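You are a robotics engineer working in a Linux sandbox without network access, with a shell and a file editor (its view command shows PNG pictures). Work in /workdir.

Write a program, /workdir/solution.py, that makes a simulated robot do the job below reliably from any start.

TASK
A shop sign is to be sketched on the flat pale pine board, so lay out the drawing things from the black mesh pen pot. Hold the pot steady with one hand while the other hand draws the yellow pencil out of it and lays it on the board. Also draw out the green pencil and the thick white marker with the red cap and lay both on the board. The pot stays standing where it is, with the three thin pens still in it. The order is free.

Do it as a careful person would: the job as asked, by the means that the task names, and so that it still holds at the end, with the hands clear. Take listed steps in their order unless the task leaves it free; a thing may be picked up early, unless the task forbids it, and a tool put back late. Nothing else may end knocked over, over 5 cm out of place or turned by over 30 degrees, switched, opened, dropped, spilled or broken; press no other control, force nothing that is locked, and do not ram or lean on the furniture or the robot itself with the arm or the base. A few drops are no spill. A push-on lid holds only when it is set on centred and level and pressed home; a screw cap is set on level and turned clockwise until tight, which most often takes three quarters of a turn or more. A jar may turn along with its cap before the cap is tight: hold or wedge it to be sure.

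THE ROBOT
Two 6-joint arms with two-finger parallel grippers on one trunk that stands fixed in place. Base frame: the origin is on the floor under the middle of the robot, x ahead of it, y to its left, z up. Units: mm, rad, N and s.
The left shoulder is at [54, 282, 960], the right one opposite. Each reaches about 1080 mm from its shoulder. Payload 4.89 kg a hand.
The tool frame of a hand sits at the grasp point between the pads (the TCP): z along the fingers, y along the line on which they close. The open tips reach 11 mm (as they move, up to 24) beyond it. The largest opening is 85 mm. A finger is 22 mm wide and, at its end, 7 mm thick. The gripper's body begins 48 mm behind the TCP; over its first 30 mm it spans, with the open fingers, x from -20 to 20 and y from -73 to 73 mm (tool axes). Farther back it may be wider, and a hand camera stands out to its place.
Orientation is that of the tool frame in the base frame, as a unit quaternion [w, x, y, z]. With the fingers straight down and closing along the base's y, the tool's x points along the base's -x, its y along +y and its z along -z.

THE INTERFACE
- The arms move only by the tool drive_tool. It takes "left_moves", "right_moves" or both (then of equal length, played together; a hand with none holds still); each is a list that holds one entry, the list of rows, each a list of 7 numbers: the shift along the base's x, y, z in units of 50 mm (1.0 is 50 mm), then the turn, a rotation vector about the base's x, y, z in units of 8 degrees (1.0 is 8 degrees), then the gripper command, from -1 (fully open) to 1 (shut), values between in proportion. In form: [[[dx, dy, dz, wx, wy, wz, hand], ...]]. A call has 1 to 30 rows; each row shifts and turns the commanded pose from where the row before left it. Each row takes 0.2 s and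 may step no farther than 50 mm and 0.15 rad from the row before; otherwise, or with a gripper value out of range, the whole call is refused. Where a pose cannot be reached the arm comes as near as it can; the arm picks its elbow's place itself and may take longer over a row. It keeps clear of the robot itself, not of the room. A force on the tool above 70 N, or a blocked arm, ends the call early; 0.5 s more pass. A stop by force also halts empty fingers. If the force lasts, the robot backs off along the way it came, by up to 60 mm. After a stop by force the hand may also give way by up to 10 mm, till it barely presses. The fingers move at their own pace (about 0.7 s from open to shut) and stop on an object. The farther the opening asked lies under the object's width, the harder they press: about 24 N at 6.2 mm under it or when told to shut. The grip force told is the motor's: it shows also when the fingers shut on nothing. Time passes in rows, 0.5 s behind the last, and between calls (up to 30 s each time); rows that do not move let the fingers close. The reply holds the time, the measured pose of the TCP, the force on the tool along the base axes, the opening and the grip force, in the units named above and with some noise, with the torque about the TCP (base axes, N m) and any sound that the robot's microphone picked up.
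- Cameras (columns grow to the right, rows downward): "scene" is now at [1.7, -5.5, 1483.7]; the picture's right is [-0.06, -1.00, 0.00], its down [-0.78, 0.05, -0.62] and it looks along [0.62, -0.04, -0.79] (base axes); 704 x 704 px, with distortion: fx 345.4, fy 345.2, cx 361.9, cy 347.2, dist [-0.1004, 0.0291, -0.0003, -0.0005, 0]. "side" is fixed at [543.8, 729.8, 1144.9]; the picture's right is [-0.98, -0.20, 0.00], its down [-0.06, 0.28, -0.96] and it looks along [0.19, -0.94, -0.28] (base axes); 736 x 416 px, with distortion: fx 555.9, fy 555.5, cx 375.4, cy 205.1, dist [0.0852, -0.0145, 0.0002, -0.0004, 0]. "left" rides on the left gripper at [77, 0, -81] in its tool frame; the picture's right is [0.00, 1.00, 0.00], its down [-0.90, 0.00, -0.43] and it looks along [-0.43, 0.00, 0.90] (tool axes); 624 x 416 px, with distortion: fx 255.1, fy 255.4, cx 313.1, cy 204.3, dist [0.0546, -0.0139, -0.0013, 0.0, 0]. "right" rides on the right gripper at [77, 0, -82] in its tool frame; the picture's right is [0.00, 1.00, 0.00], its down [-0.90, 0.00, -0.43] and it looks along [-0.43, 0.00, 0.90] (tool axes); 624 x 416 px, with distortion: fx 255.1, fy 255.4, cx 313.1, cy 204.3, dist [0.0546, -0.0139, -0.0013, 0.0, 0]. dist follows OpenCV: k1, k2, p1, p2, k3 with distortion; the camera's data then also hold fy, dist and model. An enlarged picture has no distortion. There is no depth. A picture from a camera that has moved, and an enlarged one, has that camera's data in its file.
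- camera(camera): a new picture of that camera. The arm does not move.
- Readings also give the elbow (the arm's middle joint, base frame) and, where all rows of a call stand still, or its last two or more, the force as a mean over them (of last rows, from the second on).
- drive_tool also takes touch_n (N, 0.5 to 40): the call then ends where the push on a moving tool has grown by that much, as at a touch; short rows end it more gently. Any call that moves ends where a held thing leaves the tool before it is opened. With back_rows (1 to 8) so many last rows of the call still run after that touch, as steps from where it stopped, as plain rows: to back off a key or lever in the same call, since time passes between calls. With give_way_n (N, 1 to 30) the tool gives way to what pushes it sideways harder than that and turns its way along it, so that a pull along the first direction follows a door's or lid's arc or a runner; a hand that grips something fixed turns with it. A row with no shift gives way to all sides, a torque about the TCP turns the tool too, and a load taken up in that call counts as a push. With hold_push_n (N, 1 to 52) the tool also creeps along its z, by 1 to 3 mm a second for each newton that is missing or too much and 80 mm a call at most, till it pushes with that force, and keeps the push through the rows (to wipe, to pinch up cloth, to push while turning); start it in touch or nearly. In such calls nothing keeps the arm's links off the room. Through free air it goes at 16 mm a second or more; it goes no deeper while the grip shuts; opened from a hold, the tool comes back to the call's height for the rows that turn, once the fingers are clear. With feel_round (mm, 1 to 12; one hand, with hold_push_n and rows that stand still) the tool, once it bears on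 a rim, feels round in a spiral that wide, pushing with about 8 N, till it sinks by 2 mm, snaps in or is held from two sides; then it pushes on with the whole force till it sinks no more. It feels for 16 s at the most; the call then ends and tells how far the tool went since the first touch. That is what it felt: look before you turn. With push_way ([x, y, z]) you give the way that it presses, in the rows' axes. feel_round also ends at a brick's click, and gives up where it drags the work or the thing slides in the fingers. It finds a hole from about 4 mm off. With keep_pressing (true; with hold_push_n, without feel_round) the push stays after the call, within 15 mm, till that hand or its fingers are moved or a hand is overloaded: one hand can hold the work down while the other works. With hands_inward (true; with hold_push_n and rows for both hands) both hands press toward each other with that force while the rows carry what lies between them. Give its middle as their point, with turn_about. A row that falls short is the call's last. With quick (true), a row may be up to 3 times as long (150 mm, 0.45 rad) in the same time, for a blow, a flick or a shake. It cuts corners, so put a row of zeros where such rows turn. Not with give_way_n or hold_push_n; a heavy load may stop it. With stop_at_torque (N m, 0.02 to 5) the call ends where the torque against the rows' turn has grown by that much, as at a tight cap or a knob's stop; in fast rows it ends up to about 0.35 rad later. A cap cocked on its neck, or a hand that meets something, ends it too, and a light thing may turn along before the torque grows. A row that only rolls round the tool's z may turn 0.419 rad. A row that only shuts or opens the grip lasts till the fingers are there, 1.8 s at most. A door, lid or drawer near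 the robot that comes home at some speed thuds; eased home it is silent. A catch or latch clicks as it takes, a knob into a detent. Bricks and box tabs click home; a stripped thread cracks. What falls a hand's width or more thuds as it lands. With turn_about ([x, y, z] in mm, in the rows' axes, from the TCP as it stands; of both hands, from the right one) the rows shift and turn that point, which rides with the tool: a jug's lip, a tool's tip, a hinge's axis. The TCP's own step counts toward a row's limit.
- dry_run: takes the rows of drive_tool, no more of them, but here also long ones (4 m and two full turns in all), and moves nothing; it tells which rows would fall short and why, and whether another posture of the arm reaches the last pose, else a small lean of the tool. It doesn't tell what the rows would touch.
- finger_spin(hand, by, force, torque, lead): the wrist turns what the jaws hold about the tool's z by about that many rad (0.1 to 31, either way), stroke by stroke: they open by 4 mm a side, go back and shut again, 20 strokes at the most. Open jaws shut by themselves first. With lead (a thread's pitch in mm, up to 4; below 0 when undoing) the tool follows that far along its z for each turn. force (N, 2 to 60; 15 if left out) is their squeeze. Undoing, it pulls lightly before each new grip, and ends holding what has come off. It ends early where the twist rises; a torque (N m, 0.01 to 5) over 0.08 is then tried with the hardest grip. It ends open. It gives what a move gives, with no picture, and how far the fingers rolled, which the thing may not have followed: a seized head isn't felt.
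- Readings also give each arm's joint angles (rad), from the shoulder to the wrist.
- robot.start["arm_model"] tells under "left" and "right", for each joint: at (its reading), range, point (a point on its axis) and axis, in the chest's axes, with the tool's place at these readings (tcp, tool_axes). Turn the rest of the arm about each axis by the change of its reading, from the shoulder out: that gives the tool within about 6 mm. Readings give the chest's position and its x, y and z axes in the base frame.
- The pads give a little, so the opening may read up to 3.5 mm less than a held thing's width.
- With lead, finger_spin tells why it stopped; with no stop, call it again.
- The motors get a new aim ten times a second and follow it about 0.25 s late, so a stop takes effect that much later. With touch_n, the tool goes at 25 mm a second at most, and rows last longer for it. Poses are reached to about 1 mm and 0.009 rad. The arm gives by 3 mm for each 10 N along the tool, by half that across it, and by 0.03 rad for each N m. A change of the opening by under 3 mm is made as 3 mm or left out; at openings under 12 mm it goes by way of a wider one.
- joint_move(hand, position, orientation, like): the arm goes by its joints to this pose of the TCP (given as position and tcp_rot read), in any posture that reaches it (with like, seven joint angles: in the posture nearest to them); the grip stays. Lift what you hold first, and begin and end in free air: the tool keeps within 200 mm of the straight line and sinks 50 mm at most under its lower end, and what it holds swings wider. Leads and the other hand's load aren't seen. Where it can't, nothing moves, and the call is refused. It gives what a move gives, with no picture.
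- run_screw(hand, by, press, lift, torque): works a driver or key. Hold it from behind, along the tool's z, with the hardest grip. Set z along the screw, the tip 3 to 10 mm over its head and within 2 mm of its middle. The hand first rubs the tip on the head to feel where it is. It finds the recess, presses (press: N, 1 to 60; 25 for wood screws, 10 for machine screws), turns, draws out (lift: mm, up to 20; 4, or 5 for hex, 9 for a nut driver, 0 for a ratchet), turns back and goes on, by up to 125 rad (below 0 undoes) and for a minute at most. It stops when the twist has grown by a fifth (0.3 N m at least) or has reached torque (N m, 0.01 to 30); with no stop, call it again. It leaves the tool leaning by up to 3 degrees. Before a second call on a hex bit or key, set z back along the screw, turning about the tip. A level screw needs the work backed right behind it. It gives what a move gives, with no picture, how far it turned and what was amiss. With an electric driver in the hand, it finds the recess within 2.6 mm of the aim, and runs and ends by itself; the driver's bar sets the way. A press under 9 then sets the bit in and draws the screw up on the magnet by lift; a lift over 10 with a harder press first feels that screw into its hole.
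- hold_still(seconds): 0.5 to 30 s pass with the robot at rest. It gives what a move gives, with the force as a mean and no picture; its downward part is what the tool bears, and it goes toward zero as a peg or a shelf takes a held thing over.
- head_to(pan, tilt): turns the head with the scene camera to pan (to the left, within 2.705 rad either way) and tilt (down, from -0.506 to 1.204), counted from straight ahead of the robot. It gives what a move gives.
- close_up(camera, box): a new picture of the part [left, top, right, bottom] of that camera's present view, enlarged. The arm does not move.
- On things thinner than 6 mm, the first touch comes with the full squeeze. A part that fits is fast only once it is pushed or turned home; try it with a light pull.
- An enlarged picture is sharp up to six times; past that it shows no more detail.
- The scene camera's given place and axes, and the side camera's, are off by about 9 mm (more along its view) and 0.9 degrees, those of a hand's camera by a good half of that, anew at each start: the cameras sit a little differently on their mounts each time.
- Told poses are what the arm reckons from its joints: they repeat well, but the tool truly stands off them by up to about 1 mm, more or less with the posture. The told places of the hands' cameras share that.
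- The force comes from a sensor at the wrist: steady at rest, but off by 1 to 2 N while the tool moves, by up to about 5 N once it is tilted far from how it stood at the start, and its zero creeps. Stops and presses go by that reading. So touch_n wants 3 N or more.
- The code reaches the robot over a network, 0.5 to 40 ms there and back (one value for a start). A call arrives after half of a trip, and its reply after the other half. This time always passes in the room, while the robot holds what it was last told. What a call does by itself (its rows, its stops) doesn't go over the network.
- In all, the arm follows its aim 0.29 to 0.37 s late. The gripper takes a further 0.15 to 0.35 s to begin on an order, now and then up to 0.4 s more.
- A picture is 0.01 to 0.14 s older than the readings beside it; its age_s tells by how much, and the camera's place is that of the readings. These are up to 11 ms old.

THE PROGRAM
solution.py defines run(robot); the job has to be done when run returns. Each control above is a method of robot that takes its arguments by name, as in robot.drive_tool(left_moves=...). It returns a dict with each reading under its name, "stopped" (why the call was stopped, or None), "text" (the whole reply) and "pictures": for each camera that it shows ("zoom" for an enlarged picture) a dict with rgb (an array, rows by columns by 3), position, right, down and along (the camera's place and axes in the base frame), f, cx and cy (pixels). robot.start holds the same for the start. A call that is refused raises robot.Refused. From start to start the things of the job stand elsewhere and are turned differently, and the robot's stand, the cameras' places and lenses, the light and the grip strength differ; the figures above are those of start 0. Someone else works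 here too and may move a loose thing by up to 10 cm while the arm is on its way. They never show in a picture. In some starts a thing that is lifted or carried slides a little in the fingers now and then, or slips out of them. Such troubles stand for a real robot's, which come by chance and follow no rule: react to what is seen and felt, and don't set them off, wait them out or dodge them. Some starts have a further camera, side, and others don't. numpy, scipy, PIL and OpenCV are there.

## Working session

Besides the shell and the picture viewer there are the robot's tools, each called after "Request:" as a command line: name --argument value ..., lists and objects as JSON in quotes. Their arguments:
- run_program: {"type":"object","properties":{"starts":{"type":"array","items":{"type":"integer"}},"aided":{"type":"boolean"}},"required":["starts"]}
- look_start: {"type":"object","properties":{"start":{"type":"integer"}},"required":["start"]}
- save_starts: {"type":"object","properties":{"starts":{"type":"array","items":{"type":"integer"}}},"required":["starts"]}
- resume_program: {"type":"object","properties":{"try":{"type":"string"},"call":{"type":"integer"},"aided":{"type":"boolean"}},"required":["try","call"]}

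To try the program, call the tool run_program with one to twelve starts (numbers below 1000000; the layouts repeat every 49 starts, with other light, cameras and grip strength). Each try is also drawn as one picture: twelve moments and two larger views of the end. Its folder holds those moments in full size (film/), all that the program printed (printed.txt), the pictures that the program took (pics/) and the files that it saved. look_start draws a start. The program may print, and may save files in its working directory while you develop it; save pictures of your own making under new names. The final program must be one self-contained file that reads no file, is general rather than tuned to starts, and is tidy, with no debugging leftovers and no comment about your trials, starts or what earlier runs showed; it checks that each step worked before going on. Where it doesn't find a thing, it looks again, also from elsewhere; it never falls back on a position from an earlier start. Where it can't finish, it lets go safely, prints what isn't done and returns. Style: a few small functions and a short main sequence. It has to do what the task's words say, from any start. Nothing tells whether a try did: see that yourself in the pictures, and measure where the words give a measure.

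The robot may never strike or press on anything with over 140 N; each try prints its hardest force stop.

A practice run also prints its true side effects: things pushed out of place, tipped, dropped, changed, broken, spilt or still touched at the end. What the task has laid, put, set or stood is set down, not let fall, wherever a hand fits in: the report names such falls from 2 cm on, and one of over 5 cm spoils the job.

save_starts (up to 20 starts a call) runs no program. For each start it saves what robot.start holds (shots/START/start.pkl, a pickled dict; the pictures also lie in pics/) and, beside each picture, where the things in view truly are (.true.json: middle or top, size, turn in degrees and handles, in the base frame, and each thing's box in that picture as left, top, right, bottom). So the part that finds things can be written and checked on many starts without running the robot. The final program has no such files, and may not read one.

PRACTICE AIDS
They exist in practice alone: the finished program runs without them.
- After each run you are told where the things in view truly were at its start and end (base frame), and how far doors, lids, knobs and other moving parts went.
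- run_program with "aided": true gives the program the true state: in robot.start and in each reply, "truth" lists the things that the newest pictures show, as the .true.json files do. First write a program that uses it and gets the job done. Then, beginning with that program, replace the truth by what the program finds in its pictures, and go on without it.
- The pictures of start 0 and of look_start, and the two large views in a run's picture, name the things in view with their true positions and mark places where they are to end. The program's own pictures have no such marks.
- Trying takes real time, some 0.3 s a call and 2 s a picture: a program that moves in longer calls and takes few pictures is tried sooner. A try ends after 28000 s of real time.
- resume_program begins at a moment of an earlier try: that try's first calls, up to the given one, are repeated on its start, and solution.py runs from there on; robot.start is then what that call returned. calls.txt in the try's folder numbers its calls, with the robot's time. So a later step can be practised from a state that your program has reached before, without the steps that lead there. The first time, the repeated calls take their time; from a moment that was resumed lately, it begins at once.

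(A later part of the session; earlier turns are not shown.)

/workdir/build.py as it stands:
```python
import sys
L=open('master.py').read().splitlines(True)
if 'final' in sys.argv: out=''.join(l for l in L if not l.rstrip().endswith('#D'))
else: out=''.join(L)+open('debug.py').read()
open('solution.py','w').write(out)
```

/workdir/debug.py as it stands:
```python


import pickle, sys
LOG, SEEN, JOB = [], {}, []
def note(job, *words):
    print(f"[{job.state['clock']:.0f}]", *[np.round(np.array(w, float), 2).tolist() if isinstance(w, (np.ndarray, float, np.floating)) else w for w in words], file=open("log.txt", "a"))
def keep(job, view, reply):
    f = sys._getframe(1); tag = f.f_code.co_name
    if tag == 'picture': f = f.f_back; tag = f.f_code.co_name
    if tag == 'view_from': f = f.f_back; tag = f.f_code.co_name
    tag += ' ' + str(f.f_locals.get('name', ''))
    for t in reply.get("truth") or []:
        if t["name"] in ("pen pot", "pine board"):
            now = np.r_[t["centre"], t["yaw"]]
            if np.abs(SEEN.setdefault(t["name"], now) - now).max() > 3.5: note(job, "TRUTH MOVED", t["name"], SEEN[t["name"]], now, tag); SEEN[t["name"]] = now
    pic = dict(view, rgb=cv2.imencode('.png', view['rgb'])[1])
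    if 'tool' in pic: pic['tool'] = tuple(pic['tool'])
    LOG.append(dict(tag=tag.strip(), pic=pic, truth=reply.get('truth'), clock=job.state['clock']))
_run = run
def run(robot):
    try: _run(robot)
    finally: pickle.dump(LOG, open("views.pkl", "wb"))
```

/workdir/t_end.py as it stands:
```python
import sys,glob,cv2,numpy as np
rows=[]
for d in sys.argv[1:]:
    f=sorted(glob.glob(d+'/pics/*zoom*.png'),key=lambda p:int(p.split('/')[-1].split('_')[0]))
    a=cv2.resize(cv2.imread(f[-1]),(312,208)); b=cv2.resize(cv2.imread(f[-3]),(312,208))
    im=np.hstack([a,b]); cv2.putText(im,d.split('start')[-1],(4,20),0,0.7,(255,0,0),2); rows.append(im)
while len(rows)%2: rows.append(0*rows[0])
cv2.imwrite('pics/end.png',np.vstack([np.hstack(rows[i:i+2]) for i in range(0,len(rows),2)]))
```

```bash
cd /workdir && sed -n 730,1060p master.py
```

```text
    if job.opening[hand] < OPEN:
        set_fingers(job, hand, OPEN)


def withdraw(job, hand):
    """Set down what the hand still holds, let go, back off along the fingers and park."""
    if job.room.back is None:
        swing(job, hand, parked(hand))
    if np.linalg.norm(job.pose(hand).p - parked(hand).p) < 10:
        return
    if job.held[hand] is not None:
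        glide(job, hand, moved(job.pose(hand), (TABLE_Z - job.pose(hand).p[2]) * UP), 5.0, touch_n=4)
    set_fingers(job, hand, min(job.gap(hand) + 12, OPEN))
    if job.pose(hand).p[2] < 950:
        glide(job, hand, moved(job.pose(hand), ahead=-HOLD_STANDOFF), 10.0)
    park(job, replace(job.room, keep_out=40.0), hand)


# Looking

def picture(job, hand, box=None):
    reply = job.robot.close_up(camera=hand, box=box) if box else job.robot.camera(camera=hand)
    view = dict(reply["pictures"]["zoom" if box else hand], tool=job.pose(hand), hand=hand)
    keep(job, view, reply)  #D
    if job.gap(hand) > OPEN - 1:
        job.finger_views[hand].append(view)
    return view


def calibrated(job, view):
    return corrected(view, job.mount.get(view["hand"], np.zeros(4)))


def view_from(job, room, hand, target, heading, elevation, away, box):
    """A list of the one picture that the hand takes of the target, empty if it cannot get there."""
    goal = view_pose(room, hand, target, heading, elevation, away, job.opening[hand], job.held[hand])
    stops = goal and route(room, hand, job.pose(hand), goal, job.opening[hand], job.held[hand])
    for stop in stops or []:
        swing(job, hand, stop)
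    return [picture(job, hand, box)] if stops else []


def wide_views(job):
    """Pictures of the whole table, taken as they are needed: the head's first, then each hand's."""
    job.state = job.robot.head_to(pan=0.05, tilt=0.75)
    scene = job.robot.camera(camera="scene")["pictures"]["scene"]
    u, v = map(int, project(scene, np.array([780.0, 70.0, TABLE_Z])))
    view = job.robot.close_up(camera="scene", box=[u - 190, v - 190, u + 190, v + 190])["pictures"]["zoom"]
    keep(job, view, {})  #D
    yield dict(view, position=view["position"] + job.head_shift)
    for hand in MIRROR:
        swing(job, hand, Pose(LOOKOUT * MIRROR[hand], tool_axes(0, 70)))
        view = calibrated(job, picture(job, hand))
        swing(job, hand, parked(hand))
        yield view


def overview(job):
    """Find the table's back edge, the pot and the board roughly."""
    room = job.room
    for view in wide_views(job):
        back = find_back_edge([view], np.array([780.0, 70.0, TABLE_Z]))
        pot, pot_fit = spot_pot(view, np.array([back - TABLE_DEPTH / 2, 100, TABLE_Z]))
        board, board_fit = find_board(view, (back - TABLE_DEPTH / 2, -60), (160, 340))
        note(job, "head", back, pot, pot_fit, board, board_fit)  #D
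        if pot_fit > 0.36 and board_fit > 0.4:
            room.back, room.pot, room.board = back, pot, board
            if room.easel is None:
                room.easel = np.array([back - 120, min(board[1] - 300, -420)])
            return
    raise Failed("the pot or the board is not in sight")


def take_views(job):
    """Pictures of the pot from all round and of the board from above, by both hands."""
    room = job.room
    rough, middle = replace(room, keep_out=70.0, back=room.back - 10), room.pot + 90 * UP
    round_pot = []
    for heading, elevation in ((25, 28), (-20, 50), (-65, 28)):
        round_pot += view_from(job, rough, "left", middle, heading, elevation, 290, NEAR_BOX)
    park(job, rough, "left")
    for heading, elevation in ((25, 50), (65, 28)):
        round_pot += view_from(job, rough, "right", middle, heading, elevation, 290, NEAR_BOX)
    over_board = view_from(job, rough, "right", np.r_[room.board[:2], BOARD_Z] - [15, 0, 0], 10, 70, 330, WIDE_BOX)
    park(job, rough, "right")
    if len(round_pot) < 2 or not over_board:
        raise Failed("the hands cannot see the pot and the board")
    job.mount = {hand: mount_error(views[-8:]) for hand, views in job.finger_views.items() if views}
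    return [calibrated(job, view) for view in round_pot], calibrated(job, over_board[0])


def note_lying(room, view, name, near, span):
    """Record the thing if the view shows it lying near there; tells whether it does."""
    ends, fit = find_lying(view, name, room, near, span)
    note(JOB[0], "   lying", name, fit, ends.round())  #D
    if fit > LYING_FIT:
        room.things[name] = ends
    return fit > LYING_FIT


def seek(job, name):
    """Search the whole table for a thing that was not seen, each time from another side, for glare can hide it."""
    room = job.room
    for wide, (heading, elevation) in zip(wide_views(job), ((20, 70), (-10, 52), (60, 55))):
        ends, fit = find_lying(wide, name, room, (room.back - TABLE_DEPTH / 2, 80), 620)
        note(job, "   wide", name, fit, ends.round())  #D
        hand, middle = "left" if ends[:, 1].mean() > 0 else "right", ends.mean(0)
        views = view_from(job, room, hand, middle, heading * MIRROR[hand][1], elevation, 280, WIDE_BOX) if fit > 0.05 else []
        park(job, room, hand)
        if any(note_lying(room, calibrated(job, view), name, middle, 120) for view in views):
            return


def find_things(job, round_pot, over_board):
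    """Find each thing in the pot; what shows there faintly or not at all is looked for on the board and the table."""
    room = job.room
    standing = {name: find_standing(round_pot, kind, room.pot) for name, kind in KINDS.items()}
    for name, (ends, fit) in standing.items(): note(job, "  ", name, fit, ends.round())  #D
    room.things = {name: ends for name, (ends, fit) in standing.items() if fit > FAINT_FIT}
    for name in WANTED:
        if standing[name][1] < PLAIN_FIT and not note_lying(room, over_board, name, room.board, 150):
            seek(job, name)


def survey(job):
    """Find the pot, the board and every thing afresh; the table's edge also tells how far off the head's camera is."""
    room = job.room
    overview(job)
    round_pot, over_board = take_views(job)
    pot, pot_fit, round_pot = find_pot(round_pot, room.pot)
    board, board_fit = find_board(over_board, room.board, (75, 55))
    note(job, "survey", job.mount["left"], job.mount["right"], pot, pot_fit, board, board_fit, len(round_pot))  #D
    back = find_back_edge(round_pot, pot - [30, 0, 0])
    job.head_shift[0] = np.clip(job.head_shift[0] + back - room.back, -60, 60)
    note(job, "back", back, job.head_shift)  #D
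    if job.doubts(pot_fit, 0.25) or job.doubts(board_fit, 0.45):
        raise Failed("the pot or the board is not where the first look showed it")
    room.back, room.pot, room.board = back, pot, board
    find_things(job, round_pot, over_board)


# The steps of the job

def hold_pot(job, hold):
    """Close the left hand round the pot, in small steps so as not to jolt the pens."""
    travel(job, job.room, "left", moved(hold, ahead=-HOLD_STANDOFF))
    pot, fit = pot_again(calibrated(job, picture(job, "left", WIDE_BOX)), job.room.pot, hold.R[:, 1])
    note(job, "holdpot", fit, (pot - job.room.pot) @ hold.R[:, 1])  #D
    if job.doubts(fit, 0.45):
        raise Failed("the pot is not where it was")
    hold = moved(hold, pot - job.room.pot)
    glide(job, "left", moved(hold, ahead=-STANDOFF))
    glide(job, "left", hold, 5.0, touch_n=6)
    expect_at(job, "left", hold)
    for opening in np.linspace(OPEN, 2 * POT_RADIUS - 8, 5)[1:]:
        set_fingers(job, "left", opening)
    note(job, "hold gap", job.gap("left"), job.state["left_grip_force"], job.state["left_contact_force"])  #D
    if job.gap("left") < 2 * POT_RADIUS - 6:
        raise Failed("the fingers did not close on the pot")


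def release_pot(job):
    set_fingers(job, "left", OPEN)
    glide(job, "left", moved(job.pose("left"), ahead=-HOLD_STANDOFF), 10.0)
    park(job, job.room, "left")


def aim(job, name, grasp):
    """From just in front of the grasp, check that the thing has not moved and centre the fingers on it."""
    room, side = job.room, grasp.pose.R[:, 1]
    view, ends = calibrated(job, picture(job, grasp.hand, AHEAD_BOX)), room.things[name]
    seen, fit = find_again(view, KINDS[name], ends, side, POT_HEIGHT * room.in_pot(name))
    share = (grasp.pose.p - ends[0]) @ unit(ends[1] - ends[0]) / KINDS[name].length
    shift = np.array([1 - share, share]) @ (seen - ends) @ side * (fit > 0.2)
    note(job, "aim", name, grasp.hand, fit, shift)  #D
    if job.doubts(fit, 0.14):
        raise Failed(f"the {name} is not seen where it was")
    return moved(grasp.pose, (np.clip(shift, -3, 3) if room.in_pot(name) else shift) * side)


def take(job, name, grasp):
    """Close the fingers on the thing and check that they hold it alone."""
    hand, width = grasp.hand, 2 * KINDS[name].radius
    job.opening[hand] = grasp.opening
    travel(job, job.room, hand, moved(grasp.pose, ahead=-STANDOFF))
    goal = aim(job, name, grasp)
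    job.room.tried.append(goal.R)
    glide(job, hand, moved(goal, ahead=-45))
    glide(job, hand, goal, 5.0, touch_n=6)
    expect_at(job, hand, goal)
    job.laid.discard(name)
    set_fingers(job, hand, 0.0)
    note(job, "gap", job.gap(hand), job.state[hand + "_grip_force"], job.state[hand + "_contact_force"])  #D
    picture(job, hand, AHEAD_BOX)  #D
    if not width - 4.5 < job.gap(hand) < width + 3.5:
        raise Failed(f"the fingers did not close on the {name} alone")
    job.held[hand] = to_tool(grasp.pose, job.room.things.pop(name))


def find_board_again(job, hand):
    """With a thing in the hand, look from higher up for a board that has been moved, and for what lies on it."""
    room = job.room
    for view in view_from(job, room, hand, np.r_[room.board[:2], BOARD_Z] + [120, 0, 0], 0, 62, 470, None):
        view = calibrated(job, dict(view, rgb=view["rgb"][:250]))
        board, fit = find_board(view, room.board, (130, 130))
        note(job, "board again", board, fit)  #D
        if fit > 0.35:
            room.board = board
            for name in job.laid:
                note_lying(room, view, name, board, 150)


def carry(job, name, hand):
    """Bring the held thing over a free place on the board; returns the pose that lays it there."""
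    for least in (0.45, 0.3, -1):
        goal = plan_lay(job.room, hand, name, job.pose(hand), job.held[hand])
        if goal is None:
            raise Failed(f"there is no place for the {name}")
        travel(job, job.room, hand, moved(goal, ABOVE * UP))
        fit = board_in_place(calibrated(job, picture(job, hand)), job.room.board)
        note(job, "board", fit, job.gap(hand))  #D
        if fit > least:
            return goal
        find_board_again(job, hand)


def lay(job, name, hand, goal):
    """Lower the thing until it touches the board, let go and rise."""
    ends = to_base(goal, job.held[hand])
    glide(job, hand, moved(goal, 25 * UP))
    glide(job, hand, goal, 4.0, touch_n=4)
    left = job.pose(hand).p[2] - goal.p[2]
    note(job, "down", left, job.state[hand + "_contact_force"], job.gap(hand))  #D
    if left > 4:
        glide(job, hand, moved(goal, 0.3 * left * unit(goal.p - ends[0])), 2.0, touch_n=6)
        note(job, "down more", job.pose(hand).p[2] - goal.p[2], job.state[hand + "_contact_force"])  #D
    picture(job, hand)  #D
    set_fingers(job, hand, 2 * KINDS[name].radius + 12)
    job.room.things[name] = ends
    job.laid.add(name)
    glide(job, hand, moved(goal, ABOVE * UP))
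    park(job, job.room, hand)


def transfer(job, name, grasp, hold):
    """Move one thing to the board, with the pot held meanwhile if a hold is given."""
    note(job, "plan", name, grasp.hand, grasp.pose.p, grasp.pose.R[:, 2], np.degrees(np.arcsin(grasp.pose.R[2, 1])), grasp.worth, hold and hold.R[:, 2])  #D
    if hold:
        hold_pot(job, hold)
    take(job, name, grasp)
    top = moved(job.pose(grasp.hand), grasp.lift)
    glide(job, grasp.hand, top, 10.0)
    expect_at(job, grasp.hand, top)
    lay(job, name, grasp.hand, carry(job, name, grasp.hand))
    if hold:
        release_pot(job)


def lean_over(job, name, grasp, places):
    """Lean a thing that only the left hand reaches to the pot's near side; its foot stays in the pot."""
    ends = job.room.things[name]
    note(job, "lean", grasp.pose.R[:, 2], places[-1])  #D
    take(job, name, grasp)
    start = job.pose("left")
    for place in places:
        glide(job, "left", carried(start, ends, place), 4.0, touch_n=6)
    picture(job, "left", AHEAD_BOX)  #D
    set_fingers(job, "left", grasp.opening)
    job.room.things[name] = places[-1]
    glide(job, "left", moved(job.pose("left"), ahead=-STANDOFF), 10.0)
    park(job, job.room, "left")


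def next_step(job):
    """Do the first step that is possible. The yellow pencil only ever leaves a pot that is held."""
    room = job.room
    names = sorted((name for name in job.to_do() if name in room.things), key=room.in_pot)
    for leeway, name in product((0, 2, 4), names if job.failures < 3 else names[::-1]):
        room.leeway = job.failures + leeway
        must_hold = name == "yellow pencil" and room.in_pot(name)
        may_hold = name == "yellow pencil" and room.leeway == 0
        hold, grasp = plan_hold(room, name) if must_hold or may_hold else (None, None)
        if not grasp and not must_hold:
            grasp = plan_grasp(room, MIRROR, name)
        if grasp:
            return transfer(job, name, grasp, hold)
    room.leeway = job.failures
    grasp, places = plan_lean(room, "yellow pencil") if room.in_pot("yellow pencil") else (None, None)
    if not grasp:
        raise Failed("nothing that is left to do is in reach")
    lean_over(job, "yellow pencil", grasp, places)


def clear_hands(job):
    for hand in MIRROR:
        try:
            withdraw(job, hand)
        except (Failed, job.robot.Refused) as why:
            print(f"The {hand} hand could not be parked: {why}")


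def report(job):
    missing = [f"the {name} is not laid on the board" for name in job.to_do()]
    missing += [f"the {name} is not seen in the pot" for name in KINDS if name not in WANTED and not job.room.in_pot(name)]
    print("Not done: " + "; ".join(missing) if missing else "Done: both pencils and the marker lie on the board.")


def run(robot):
    job = Job(robot)
    JOB.append(job)  #D
    clear_hands(job)
    for _ in range(MOST_ROUNDS):
        try:
            survey(job)
            if not job.to_do():
                break
            next_step(job)
            job.failures, job.room.tried = 0, []
        except (Failed, robot.Refused) as why:
            print("Looking again:", why)
            note(job, "FAILED", why)  #D
            job.failures = 0 if isinstance(why, Slipped) else job.failures + 1
            clear_hands(job)
            if job.failures == MOST_FAILURES:
                break
    report(job)
```

Request:
run_program --starts '[3024,3465,3473,3475,3478,3442,3459,3462,3472,3019]'

```text
start 3024: the program ran to its end; ended at 362 s after 173 calls; force stops 0; side effects: none; picture: runs/039_start3024/film.png
truly, at the start (base frame, mm): pen pot middle [849.0, 192.0, 784.0], turned 171.0 degrees; pencil middle [829.0, 167.0, 824.0], turned 52.0 degrees; pine board middle [813.0, -107.0, 745.0], turned -18.0 degrees; pencil middle [869.0, 217.0, 824.0], turned -127.0 degrees; marker pen middle [865.0, 187.0, 806.0], turned -82.0 degrees; pen middle [821.0, 197.0, 810.0], turned -7.0 degrees; pen middle [838.0, 218.0, 810.0], turned -69.0 degrees; pen middle [859.0, 165.0, 810.0], turned 107.0 degrees; earring card middle [906.0, 420.0, 1306.0], turned -90.0 degrees; table easel middle [808.0, -520.0, 938.0],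 turned -138.0 degrees
truly, at the end (base frame, mm): pen pot middle [850.0, 192.0, 784.0], turned 171.0 degrees; pencil middle [872.0, -122.0, 759.0], turned -102.0 degrees; pine board middle [813.0, -107.0, 745.0], turned -18.0 degrees; pencil middle [762.0, -86.0, 759.0], turned -100.0 degrees; marker pen middle [813.0, -106.0, 765.0], turned -108.0 degrees; table easel middle [808.0, -520.0, 938.0], turned -138.0 degrees
Looking again: the thing slipped out of the left hand
Done: both pencils and the marker lie on the board.

start 3465: the program ran to its end; ended at 292 s after 135 calls; force stops 0; side effects: none; picture: runs/039_start3465/film.png
truly, at the start (base frame, mm): pen pot middle [849.0, 192.0, 784.0], turned 171.0 degrees; pencil middle [829.0, 167.0, 824.0], turned 52.0 degrees; pine board middle [813.0, -107.0, 745.0], turned -18.0 degrees; pencil middle [869.0, 217.0, 824.0], turned -127.0 degrees; marker pen middle [865.0, 187.0, 806.0], turned -82.0 degrees; pen middle [838.0, 218.0, 810.0], turned -69.0 degrees; pen middle [821.0, 197.0, 810.0], turned -7.0 degrees; table easel middle [808.0, -520.0, 938.0], turned -138.0 degrees; earring card middle [906.0, 420.0, 1306.0], turned -90.0 degrees; pen middle [859.0, 165.0, 810.0], turned 107.0 degrees; earring card middle [906.0, 540.0, 1306.0], turned -90.0 degrees
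truly, at the end (base frame, mm): pen pot middle [849.0, 192.0, 784.0], turned 171.0 degrees; pencil middle [871.0, -122.0, 759.0], turned -102.0 degrees; pine board middle [813.0, -107.0, 745.0], turned -18.0 degrees; pencil middle [761.0, -90.0, 759.0], turned 72.0 degrees; marker pen middle [811.0, -102.0, 764.0], turned -99.0 degrees; table easel middle [808.0, -520.0, 938.0], turned -138.0 degrees
Done: both pencils and the marker lie on the board.

start 3473: the program ran to its end; ended at 284 s after 133 calls; force stops 0; side effects: none; picture: runs/039_start3473/film.png
truly, at the start (base frame, mm): pen pot middle [930.0, 172.0, 784.0], turned 175.0 degrees; pencil middle [912.0, 145.0, 824.0], turned 56.0 degrees; pine board middle [796.0, -94.0, 745.0], turned -6.0 degrees; pencil middle [948.0, 198.0, 824.0], turned -123.0 degrees; marker pen middle [946.0, 168.0, 806.0], turned -78.0 degrees; earring card middle [956.0, 420.0, 1306.0], turned -90.0 degrees; table easel middle [858.0, -520.0, 938.0], turned -138.0 degrees; pen middle [902.0, 175.0, 810.0], turned -3.0 degrees; pen middle [917.0, 197.0, 810.0], turned -65.0 degrees
truly, at the end (base frame, mm): pen pot middle [931.0, 172.0, 784.0], turned 175.0 degrees; pencil middle [853.0, -98.0, 759.0], turned -88.0 degrees; pine board middle [796.0, -94.0, 745.0], turned -6.0 degrees; pencil middle [743.0, -87.0, 759.0], turned -96.0 degrees; marker pen middle [798.0, -91.0, 764.0], turned -95.0 degrees; table easel middle [858.0, -520.0, 938.0], turned -138.0 degrees
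Done: both pencils and the marker lie on the board.

start 3475: the program ran to its end; ended at 284 s after 135 calls; force stops 0; side effects: none; picture: runs/039_start3475/film.png
truly, at the start (base frame, mm): pen pot middle [870.0, 315.0, 784.0], turned -179.0 degrees; pencil middle [855.0, 286.0, 824.0], turned 62.0 degrees; pine board middle [732.0, -80.0, 745.0], turned 79.0 degrees; pencil middle [885.0, 343.0, 824.0], turned -117.0 degrees; marker pen middle [887.0, 313.0, 806.0], turned -72.0 degrees; earring card middle [906.0, 420.0, 1306.0], turned -90.0 degrees; earring card middle [906.0, 540.0, 1306.0], turned -90.0 degrees; pen middle [842.0, 315.0, 810.0], turned 3.0 degrees; pen middle [854.0, 339.0, 810.0], turned -59.0 degrees; pen middle [884.0, 290.0, 810.0], turned 117.0 degrees; earring card middle [906.0, 420.0, 1446.0], turned -90.0 degrees
truly, at the end (base frame, mm): pen pot middle [870.0, 315.0, 784.0], turned -179.0 degrees; pencil middle [720.0, -137.0, 759.0], turned -12.0 degrees; pine board middle [732.0, -80.0, 745.0], turned 79.0 degrees; pencil middle [741.0, -26.0, 759.0], turned -10.0 degrees; marker pen middle [729.0, -84.0, 764.0], turned -12.0 degrees; table easel middle [808.0, -520.0, 938.0], turned -138.0 degrees
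Done: both pencils and the marker lie on the board.

start 3478: the program ran to its end; ended at 301 s after 145 calls; force stops 0; side effects: none; picture: runs/039_start3478/film.png
truly, at the start (base frame, mm): pen pot middle [887.0, 77.0, 784.0], turned 144.0 degrees; pencil middle [858.0, 63.0, 824.0], turned 25.0 degrees; pine board middle [741.0, -168.0, 745.0], turned -10.0 degrees; pencil middle [916.0, 90.0, 824.0], turned -154.0 degrees; marker pen middle [899.0, 65.0, 806.0], turned -110.0 degrees; earring card middle [906.0, 370.0, 1306.0], turned -90.0 degrees; table easel middle [808.0, -570.0, 938.0], turned -138.0 degrees
truly, at the end (base frame, mm): pen pot middle [888.0, 77.0, 784.0], turned 145.0 degrees; pencil middle [782.0, -174.0, 759.0], turned -100.0 degrees; pine board middle [741.0, -168.0, 745.0], turned -10.0 degrees; pencil middle [687.0, -156.0, 759.0], turned -100.0 degrees; marker pen middle [742.0, -166.0, 763.0], turned -100.0 degrees; table easel middle [808.0, -570.0, 938.0], turned -138.0 degrees
Done: both pencils and the marker lie on the board.

start 3442: the program ran to its end; ended at 284 s after 134 calls; force stops 0; side effects: none; picture: runs/039_start3442/film.png
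truly, at the start (base frame, mm): pen pot middle [913.0, 123.0, 784.0], turned 37.0 degrees; pencil middle [909.0, 154.0, 824.0], turned -82.0 degrees; pine board middle [794.0, -144.0, 745.0], turned 4.0 degrees; pencil middle [917.0, 91.0, 824.0], turned 99.0 degrees; marker pen middle [899.0, 114.0, 806.0], turned 144.0 degrees; pen middle [887.0, 134.0, 810.0], turned -27.0 degrees; pen middle [936.0, 139.0, 810.0], turned -141.0 degrees; pen middle [940.0, 113.0, 810.0], turned 157.0 degrees; earring card middle [956.0, 370.0, 1306.0], turned -90.0 degrees
truly, at the end (base frame, mm): pen pot middle [913.0, 122.0, 784.0], turned 37.0 degrees; pencil middle [738.0, -150.0, 759.0], turned 78.0 degrees; pine board middle [794.0, -144.0, 745.0], turned 4.0 degrees; pencil middle [851.0, -140.0, 759.0], turned -87.0 degrees; marker pen middle [796.0, -142.0, 763.0], turned -86.0 degrees; table easel middle [858.0, -570.0, 938.0], turned -138.0 degrees
Done: both pencils and the marker lie on the board.

start 3459: the program ran to its end; ended at 302 s after 131 calls; force stops 0; side effects: none; picture: runs/039_start3459/film.png
truly, at the start (base frame, mm): pen pot middle [750.0, 120.0, 784.0], turned 137.0 degrees; pencil middle [720.0, 110.0, 824.0], turned 18.0 degrees; pine board middle [866.0, -136.0, 745.0], turned 89.0 degrees; pencil middle [780.0, 129.0, 824.0], turned -161.0 degrees; marker pen middle [761.0, 107.0, 806.0], turned -116.0 degrees; pen middle [743.0, 92.0, 810.0], turned 73.0 degrees; pen middle [730.0, 140.0, 810.0], turned -41.0 degrees; pen middle [755.0, 148.0, 810.0], turned -103.0 degrees; table easel middle [858.0, -470.0, 938.0], turned -138.0 degrees
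truly, at the end (base frame, mm): pen pot middle [750.0, 119.0, 784.0], turned 137.0 degrees; pencil middle [863.0, -182.0, 759.0], turned -2.0 degrees; pine board middle [866.0, -136.0, 745.0], turned 89.0 degrees; pencil middle [865.0, -80.0, 759.0], turned -1.0 degrees; marker pen middle [865.0, -137.0, 764.0], turned -1.0 degrees; table easel middle [858.0, -470.0, 938.0], turned -138.0 degrees; dust cloth middle [468.0, -759.0, 756.0], its own corners [[629.0, -820.0, 736.0], [450.0, -809.0, 736.0], [300.0, -709.0, 736.0], [521.0, -701.0, 738.0]], 20% lying open
Done: both pencils and the marker lie on the board.

start 3462: the program ran to its end; ended at 358 s after 175 calls; force stops 0; side effects: none; picture: runs/039_start3462/film.png
truly, at the start (base frame, mm): pen pot middle [838.0, 410.0, 784.0], turned -136.0 degrees; pencil middle [846.0, 379.0, 824.0], turned 105.0 degrees; pine board middle [718.0, -97.0, 745.0], turned -6.0 degrees; pencil middle [830.0, 440.0, 824.0], turned -74.0 degrees; marker pen middle [852.0, 420.0, 806.0], turned -29.0 degrees
truly, at the end (base frame, mm): pen pot middle [838.0, 410.0, 784.0], turned -136.0 degrees; pencil middle [664.0, -89.0, 759.0], turned -96.0 degrees; pine board middle [718.0, -97.0, 745.0], turned -6.0 degrees; pencil middle [772.0, -100.0, 759.0], turned -97.0 degrees; marker pen middle [719.0, -94.0, 765.0], turned -97.0 degrees; table easel middle [808.0, -470.0, 938.0], turned -138.0 degrees; dust cloth middle [418.0, -759.0, 756.0], its own corners [[579.0, -820.0, 736.0], [400.0, -809.0, 736.0], [250.0, -709.0, 736.0], [471.0, -701.0, 738.0]], 20% lying open; pen middle [810.0, 417.0, 809.0], turned -16.0 degrees; pen middle [818.0, 390.0, 810.0], turned 55.0 degrees
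Done: both pencils and the marker lie on the board.

start 3472: the program ran to its end; ended at 365 s after 175 calls; force stops 0; side effects: none; picture: runs/039_start3472/film.png
truly, at the start (base frame, mm): pen pot middle [864.0, 360.0, 784.0], turned 1.0 degrees; pencil middle [880.0, 388.0, 824.0], turned -118.0 degrees; pine board middle [798.0, -91.0, 745.0], turned -26.0 degrees; pencil middle [849.0, 332.0, 824.0], turned 63.0 degrees; marker pen middle [848.0, 362.0, 806.0], turned 107.0 degrees; pen middle [851.0, 384.0, 810.0], turned -63.0 degrees; pen middle [880.0, 336.0, 810.0], turned 121.0 degrees; pen middle [892.0, 359.0, 810.0], turned -177.0 degrees
truly, at the end (base frame, mm): pen pot middle [864.0, 359.0, 784.0], turned 0.0 degrees; pencil middle [850.0, -123.0, 759.0], turned 58.0 degrees; pine board middle [798.0, -91.0, 745.0], turned -26.0 degrees; pencil middle [748.0, -68.0, 759.0], turned -116.0 degrees; marker pen middle [797.0, -96.0, 765.0], turned 56.0 degrees; table easel middle [808.0, -470.0, 938.0], turned -138.0 degrees; dust cloth middle [418.0, -759.0, 756.0], its own corners [[579.0, -820.0, 736.0], [400.0, -809.0, 736.0], [250.0, -709.0, 736.0], [471.0, -701.0, 738.0]], 20% lying open
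Done: both pencils and the marker lie on the board.

start 3019: the program ran to its end; ended at 291 s after 134 calls; force stops 0; side effects: none; picture: runs/039_start3019/film.png
truly, at the start (base frame, mm): pen pot middle [807.0, 332.0, 784.0], turned 155.0 degrees; pencil middle [781.0, 313.0, 824.0], turned 36.0 degrees; pine board middle [757.0, -128.0, 745.0], turned 135.0 degrees; pencil middle [833.0, 350.0, 824.0], turned -143.0 degrees; marker pen middle [821.0, 323.0, 806.0], turned -99.0 degrees; pen middle [782.0, 345.0, 810.0], turned -23.0 degrees; pen middle [804.0, 360.0, 810.0], turned -85.0 degrees; pen middle [809.0, 304.0, 810.0], turned 91.0 degrees
truly, at the end (base frame, mm): pen pot middle [808.0, 332.0, 784.0], turned 155.0 degrees; pencil middle [788.0, -161.0, 759.0], turned 42.0 degrees; pine board middle [757.0, -128.0, 745.0], turned 135.0 degrees; pencil middle [719.0, -88.0, 759.0], turned 43.0 degrees; marker pen middle [758.0, -125.0, 764.0], turned -121.0 degrees; table easel middle [858.0, -520.0, 938.0], turned -138.0 degrees; pen middle [782.0, 343.0, 810.0], turned -13.0 degrees; pen middle [804.0, 360.0, 809.0], turned -86.0 degrees
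Done: both pencils and the marker lie on the board.
```

```bash
cd /workdir && python3 t_end.py runs/039_start* && for r in 3024 3465 3473 3475 3478 3442 3459; do echo == $r; grep -E "plan|gap|aim|down|FAILED|STOP" runs/039_start$r/log.txt | cut -c1-170; done
```

```text
== 3024
[34] plan green pencil left [862.92, 232.14, 895.01] [0.59, -0.59, -0.56] -7.75 20.26 None
[41] aim green pencil left 0.76 0.43
[48] gap 7.6 27.7 [0.1, 0.4, 0.3]
[64] down -0.07 [-1.6, -0.1, 2.0] 7.6
[106] plan yellow pencil right [813.32, 153.26, 877.41] [0.69, 0.58, -0.44] 1.62 21.15 [0.47, -0.81, -0.34]
[136] hold gap 79.0 15.4 [-0.8, 0.3, 1.0]
[143] aim yellow pencil right 0.53 -0.22
[149] gap 6.5 27.5 [-0.9, -0.5, 1.1]
[163] down 0.22 [-0.3, 1.4, 0.8] 6.5
[216] plan marker left [860.68, 196.93, 876.59] [0.22, -0.6, -0.77] -1.44 15.68 None
[226] aim marker left 0.59 0.6
[232] gap 16.7 28.0 [0.3, 0.3, 0.6]
[240] STOP left stopped in row 7 (left hand): the held thing left the tool; the commanded pose is now the 
[240] FAILED the thing slipped out of the left hand
[293] plan marker left [792.13, 106.33, 759.55] [-0.0, -0.0, -1.0] 0.0 16.78 None
[302] aim marker left 0.43 -4.45
[308] gap 16.7 28.5 [0.7, 0.2, -0.3]
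[319] down 0.25 [0.6, 0.3, -0.7] 16.7
== 3465
[34] plan green pencil right [863.73, 217.92, 896.74] [0.61, 0.43, -0.67] -2.5 20.26 None
[43] aim green pencil right 0.61 -0.37
[49] gap 7.5 24.6 [-0.1, -1.1, -0.9]
[66] down -0.08 [-0.3, 0.5, -0.7] 7.5
[109] plan yellow pencil right [814.03, 153.72, 877.18] [0.69, 0.58, -0.44] 1.74 21.26 [0.47, -0.81, -0.34]
[139] hold gap 78.9 24.4 [1.2, 0.3, 5.5]
[145] aim yellow pencil right 0.44 0.93
[151] gap 6.7 24.3 [0.3, -0.5, -1.4]
[166] down -0.14 [1.0, -0.3, 2.0] 6.7
[217] plan marker left [861.34, 197.31, 876.63] [0.2, -0.61, -0.77] -0.81 15.82 None
[227] aim marker left 0.63 -0.02
[233] gap 16.8 24.6 [0.5, 0.8, 3.8]
[250] down 0.27 [0.0, 1.1, 5.7] 16.8
== 3473
[35] plan green pencil left [939.96, 204.23, 895.79] [0.79, 0.07, -0.62] -6.34 20.1 None
[42] aim green pencil left 0.6 0.71
[48] gap 7.6 38.7 [1.2, -0.8, 3.9]
[64] down 0.01 [0.4, -1.4, 1.1] 7.6
[105] plan yellow pencil right [897.85, 130.96, 877.23] [0.64, 0.64, -0.44] 1.74 21.18 [0.47, -0.81, -0.34]
[132] hold gap 79.6 37.8 [1.5, -1.0, 1.2]
[138] aim yellow pencil right 0.45 -0.27
[144] gap 6.4 38.0 [-0.1, -0.8, 0.5]
[160] down -0.59 [-0.5, 0.6, 0.1] 6.4
[212] plan marker left [939.61, 180.37, 878.02] [0.41, -0.67, -0.62] -1.73 6.73 None
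[222] aim marker left 0.34 1.75
[228] gap 16.8 38.7 [1.8, -0.9, 1.6]
[243] down 0.4 [1.0, 0.2, 1.1] 16.8
== 3475
[35] plan green pencil left [878.26, 356.0, 894.94] [0.72, -0.41, -0.56] -7.93 20.26 None
[42] aim green pencil left 0.75 0.31
[48] gap 7.7 31.7 [-4.7, -3.3, 3.1]
[65] down 0.02 [-1.9, -1.1, 0.7] 7.7
[107] plan yellow pencil right [843.41, 270.46, 877.36] [0.58, 0.69, -0.44] 1.87 21.22 [0.6, -0.72, -0.34]
[131] hold gap 78.7 18.0 [-3.9, -2.9, 3.4]
[138] aim yellow pencil right 0.48 0.86
[144] gap 6.7 31.6 [3.6, 0.1, 3.9]
[160] down 0.32 [2.4, 1.0, 0.3] 6.7
[210] plan marker left [879.92, 321.82, 879.9] [0.4, -0.57, -0.72] -1.53 14.62 None
[219] aim marker left 0.46 0.09
[225] gap 16.8 32.0 [-3.7, -1.7, 2.3]
[241] down 0.24 [-3.2, -2.3, 1.4] 16.8
== 3478
[34] plan green pencil right [909.18, 93.18, 894.25] [0.86, 0.08, -0.5] -2.61 17.87 None
[42] aim green pencil right 0.6 -0.09
[48] gap 7.6 25.7 [-5.2, -3.2, -2.3]
[62] down 0.1 [0.5, -1.3, 0.4] 7.6
[102] plan yellow pencil right [838.18, 58.32, 877.03] [0.87, 0.23, -0.44] 1.57 21.25 [0.58, -0.69, -0.44]
[128] hold gap 77.2 17.4 [-0.8, -0.3, -0.5]
[132] aim yellow pencil right 0.41 -0.41
[139] gap 6.3 25.6 [-5.7, -2.8, -2.5]
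[154] down 0.09 [0.8, -1.5, 0.2] 6.3
[218] plan marker right [891.42, 56.54, 863.23] [0.48, 0.62, -0.62] 0.14 10.38 None
[226] aim marker right 0.25 -0.59
[232] gap 16.8 25.6 [-3.4, -1.0, -2.6]
[247] down 0.42 [-0.5, -1.9, 0.1] 16.8
== 3442
[34] plan green pencil left [909.77, 90.28, 889.48] [0.57, -0.4, -0.72] 4.94 20.51 None
[42] aim green pencil left 0.53 -0.76
[48] gap 7.2 22.1 [-1.7, 1.5, 0.5]
[65] down 0.71 [-0.6, -0.2, 0.9] 7.2
[106] plan yellow pencil right [900.03, 153.35, 896.07] [0.43, 0.61, -0.67] -6.38 20.24 [0.89, 0.16, -0.44]
[130] hold gap 79.6 20.1 [-2.9, 1.8, 1.8]
[135] aim yellow pencil right 0.45 -0.7
[141] gap 7.6 21.2 [-0.7, -0.3, 0.0]
[161] down 0.17 [0.1, -1.4, 0.2] 7.6
[212] plan marker left [895.67, 121.66, 874.22] [0.3, -0.36, -0.88] -1.02 16.55 None
[223] aim marker left 0.46 -2.62
[229] gap 16.8 21.5 [-0.9, 0.4, 0.4]
[243] down 0.08 [-0.8, -0.1, 0.3] 16.8
== 3459
[35] plan green pencil right [782.83, 122.31, 889.47] [0.24, 0.65, -0.72] 5.62 20.52 None
[43] aim green pencil right 0.45 0.54
[50] gap 7.1 34.2 [0.2, 2.7, 0.8]
[65] down 0.08 [-1.3, 0.1, 0.6] 7.1
[107] plan yellow pencil right [700.31, 103.17, 877.29] [0.81, 0.38, -0.44] -1.09 21.26 [0.6, -0.72, -0.34]
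[146] hold gap 79.2 26.6 [-0.1, 2.5, 1.0]
[151] aim yellow pencil right 0.42 1.63
[157] gap 6.7 33.0 [-1.0, 1.8, 0.0]
[174] down -0.46 [-1.2, 0.2, 0.5] 6.7
[226] plan marker left [761.71, 114.27, 873.72] [-0.18, -0.5, -0.85] 0.14 16.68 None
[238] aim marker left 0.44 1.09
[244] gap 16.8 33.8 [-0.1, 0.5, 0.2]
[258] down 0.46 [-0.9, 1.6, 2.0] 16.8
```

View /workdir/pics/end.png

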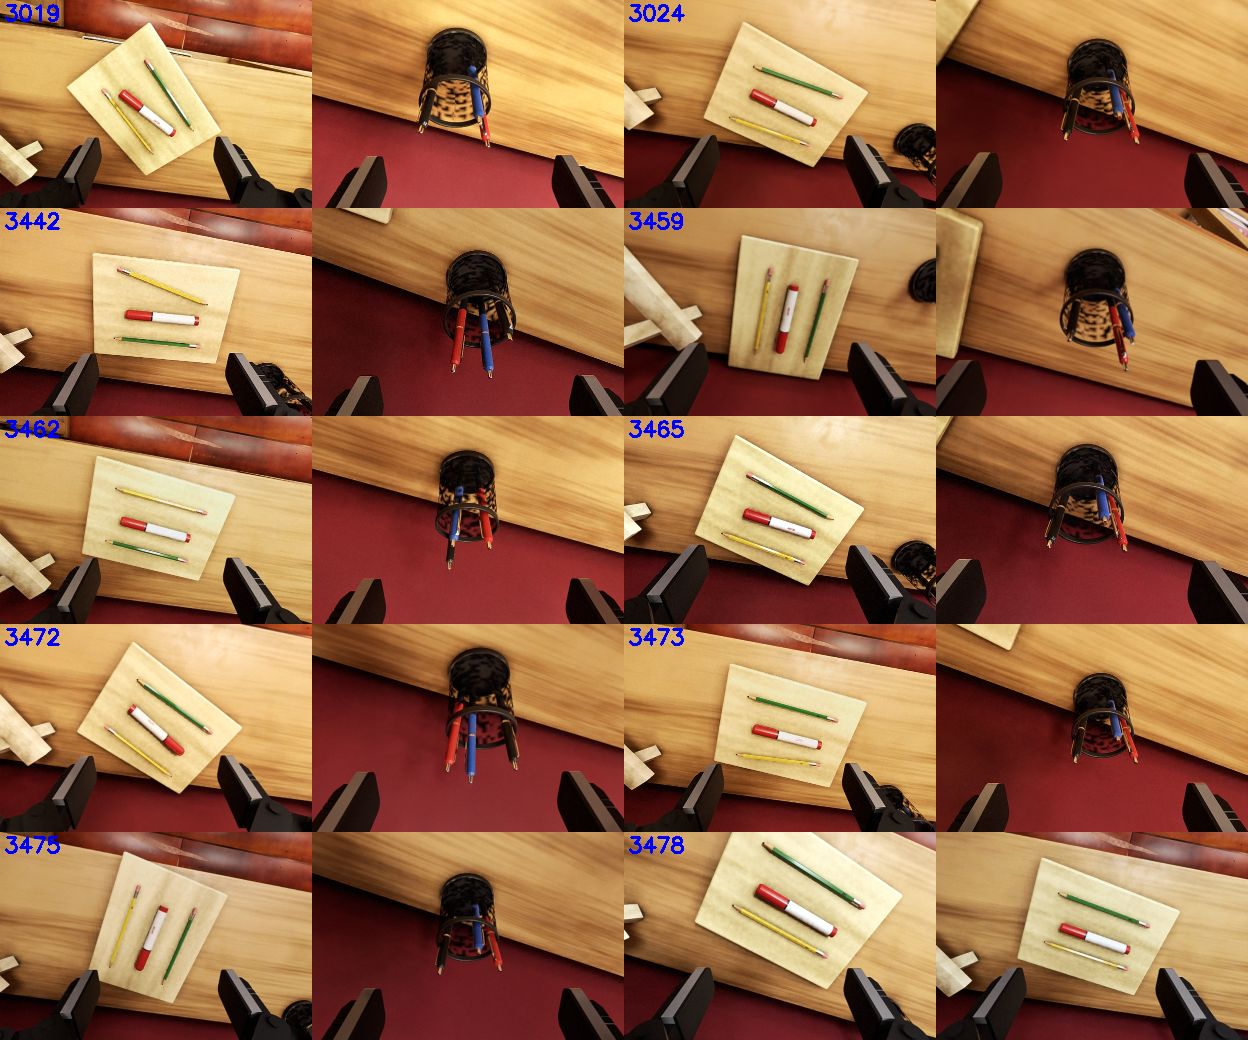

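```bash
cd /workdir && tail -32 runs/039_start3478/log.txt | cut -c1-200; echo; sed -n '/plan marker/,$p' runs/039_start3024/log.txt | cut -c1-200 | head -50; cat runs/039_start3024/calls.txt | sed -n 108,125p | cut -c1-200
```

```text
[176] head 927.0 [885.0, 72.0, 735.0] 0.61 [745.72, -171.72, 1.39] 0.88
[204] survey [0.87, 4.5, 2.36, 0.0] [-2.84, 1.81, 5.44, -0.0] [886.74, 77.21, 735.0] 0.47 [740.65, -167.55, 1.39] 0.85 5
[204] back 927.74 [6.06, 0.0, 0.0]
[204]    green pencil 0.0 [[898.0, 89.0, 738.0], [861.0, 46.0, 900.0]]
[204]    yellow pencil 0.0 [[897.0, 89.0, 738.0], [861.0, 46.0, 900.0]]
[204]    marker 0.6 [[899.0, 67.0, 738.0], [899.0, 66.0, 873.0]]
[204]    red pen 0.27 [[892.0, 96.0, 738.0], [890.0, 115.0, 879.0]]
[204]    blue pen 0.64 [[871.0, 91.0, 738.0], [855.0, 97.0, 879.0]]
[204]    black pen 0.57 [[892.0, 59.0, 738.0], [882.0, 43.0, 879.0]]
[204]    lying green pencil 0.72 [[669.0, -241.0, 759.0], [700.0, -71.0, 759.0]]
[204]    lying yellow pencil 0.12 [[765.0, -259.0, 759.0], [795.0, -90.0, 759.0]]
[210]    wide yellow pencil 0.34 [[767.0, -263.0, 759.0], [799.0, -94.0, 759.0]]
[218]    lying yellow pencil 0.54 [[766.0, -258.0, 759.0], [795.0, -89.0, 759.0]]
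[218] plan marker right [891.42, 56.54, 863.23] [0.48, 0.62, -0.62] 0.14 10.38 None
[226] aim marker right 0.25 -0.59
[232] gap 16.8 25.6 [-3.4, -1.0, -2.6]
[243] board 0.75 16.8
[247] down 0.42 [-0.5, -1.9, 0.1] 16.8
[259] head 928.0 [886.0, 72.0, 735.0] 0.66 [746.46, -171.65, 1.39] 0.88
[288] survey [0.96, 4.52, 2.39, 0.0] [-2.73, 1.85, 5.43, 0.0] [886.54, 77.25, 735.0] 0.48 [739.93, -167.63, 1.39] 0.85 5
[288] back 927.54 [5.6, 0.0, 0.0]
[288]    green pencil 0.0 [[911.0, 99.0, 738.0], [854.0, 35.0, 887.0]]
[288]    yellow pencil 0.0 [[905.0, 104.0, 738.0], [854.0, 35.0, 887.0]]
[288]    marker 0.0 [[905.0, 60.0, 738.0], [891.0, 117.0, 860.0]]
[288]    red pen 0.27 [[892.0, 96.0, 738.0], [890.0, 115.0, 879.0]]
[288]    blue pen 0.63 [[871.0, 91.0, 738.0], [855.0, 97.0, 879.0]]
[288]    black pen 0.53 [[893.0, 58.0, 738.0], [882.0, 44.0, 879.0]]
[288]    lying green pencil 0.73 [[669.0, -241.0, 759.0], [700.0, -72.0, 759.0]]
[288]    lying yellow pencil 0.12 [[765.0, -259.0, 759.0], [795.0, -90.0, 759.0]]
[293]    wide yellow pencil 0.32 [[767.0, -263.0, 759.0], [799.0, -94.0, 759.0]]
[301]    lying yellow pencil 0.51 [[766.0, -259.0, 759.0], [796.0, -89.0, 759.0]]
[301]    lying marker 0.24 [[727.0, -230.0, 764.0], [755.0, -98.0, 764.0]]

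[216] plan marker left [860.68, 196.93, 876.59] [0.22, -0.6, -0.77] -1.44 15.68 None
[226] aim marker left 0.59 0.6
[232] gap 16.7 28.0 [0.3, 0.3, 0.6]
[240] STOP left stopped in row 7 (left hand): the held thing left the tool; the commanded pose is now the 
[240] FAILED the thing slipped out of the left hand
[249] head 927.0 [849.0, 184.0, 735.0] 0.64 [818.42, -112.42, 1.26] 0.93
[279] survey [-1.44, 3.17, -0.55, 0.0] [0.25, 0.11, 1.48, -0.0] [848.69, 190.49, 735.0] 0.55 [813.41, -106.09, 1.26] 0.93 5
[279] back 925.69 [12.04, 0.0, 0.0]
[279]    green pencil 0.0 [[863.0, 190.0, 738.0], [808.0, 146.0, 895.0]]
[279]    yellow pencil 0.01 [[867.0, 209.0, 738.0], [795.0, 185.0, 892.0]]
[279]    marker 0.02 [[856.0, 166.0, 738.0], [837.0, 227.0, 857.0]]
[279]    red pen 0.29 [[843.0, 209.0, 738.0], [835.0, 226.0, 879.0]]
[279]    blue pen 0.49 [[829.0, 197.0, 738.0], [811.0, 193.0, 879.0]]
[279]    black pen 0.61 [[861.0, 172.0, 738.0], [859.0, 159.0, 879.0]]
[279]    lying green pencil 0.6 [[746.0, -170.0, 759.0], [774.0, -1.0, 759.0]]
[279]    lying yellow pencil 0.42 [[853.0, -206.0, 759.0], [887.0, -38.0, 759.0]]
[279]    lying marker 0.03 [[924.0, 48.0, 764.0], [969.0, -79.0, 764.0]]
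[284]    wide marker 0.3 [[731.0, 90.0, 744.0], [863.0, 116.0, 744.0]]
[293]    lying marker 0.4 [[726.0, 95.0, 744.0], [859.0, 118.0, 744.0]]
[293] plan marker left [792.13, 106.33, 759.55] [-0.0, -0.0, -1.0] 0.0 16.78 None
[302] aim marker left 0.43 -4.45
[308] gap 16.7 28.5 [0.7, 0.2, -0.3]
[314] board 0.76 16.7
[319] down 0.25 [0.6, 0.3, -0.7] 16.7
[332] head 926.0 [848.0, 184.0, 735.0] 0.64 [817.05, -112.42, 1.26] 0.93
[362] survey [-1.15, 3.25, -0.85, 0.0] [0.22, 0.11, 1.39, -0.0] [848.87, 190.52, 735.0] 0.53 [813.78, -106.1, 1.26] 0.94 5
[362] back 926.87 [12.91, 0.0, 0.0]
[362]    green pencil 0.0 [[863.0, 191.0, 738.0], [808.0, 147.0, 895.0]]
[362]    yellow pencil 0.01 [[855.0, 199.0, 738.0], [793.0, 200.0, 899.0]]
[362]    marker 0.01 [[857.0, 166.0, 738.0], [838.0, 227.0, 857.0]]
[362]    red pen 0.3 [[843.0, 209.0, 738.0], [835.0, 226.0, 879.0]]
[362]    blue pen 0.48 [[829.0, 197.0, 738.0], [811.0, 193.0, 879.0]]
[362]    black pen 0.62 [[860.0, 171.0, 738.0], [859.0, 159.0, 879.0]]
[362]    lying green pencil 0.59 [[746.0, -170.0, 759.0], [775.0, -1.0, 759.0]]
[362]    lying yellow pencil 0.42 [[853.0, -206.0, 759.0], [888.0, -37.0, 759.0]]
[362]    lying marker 0.31 [[793.0, -168.0, 764.0], [837.0, -40.0, 764.0]]
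108 232.4 s close_up
109 236.7 s drive_tool
110 238.7 s drive_tool
111 240.5 s drive_tool
112 242.6 s drive_tool
113 245.7 s drive_tool
114 248.4 s drive_tool
115 249.4 s head_to
116 249.4 s camera
117 249.5 s close_up
118 253.7 s drive_tool
119 253.7 s close_up
120 256.5 s drive_tool
121 256.5 s close_up
122 259.0 s drive_tool
123 259.0 s close_up
124 262.2 s drive_tool
125 267.7 s drive_tool
```

```bash
cd /workdir && cp master.py old/master_039.py && python3 build.py final && grep -cE "note\(|keep\(|JOB|open\(|truth|#D|pickle" solution.py; python3 -c "import solution; print('ok')"; wc -l solution.py; python3 -m pyflakes solution.py 2>&1 | head; awk 'length>125' solution.py | wc -l
```

```text
0
ok
1030 solution.py
python3.13: No module named pyflakes
0
```

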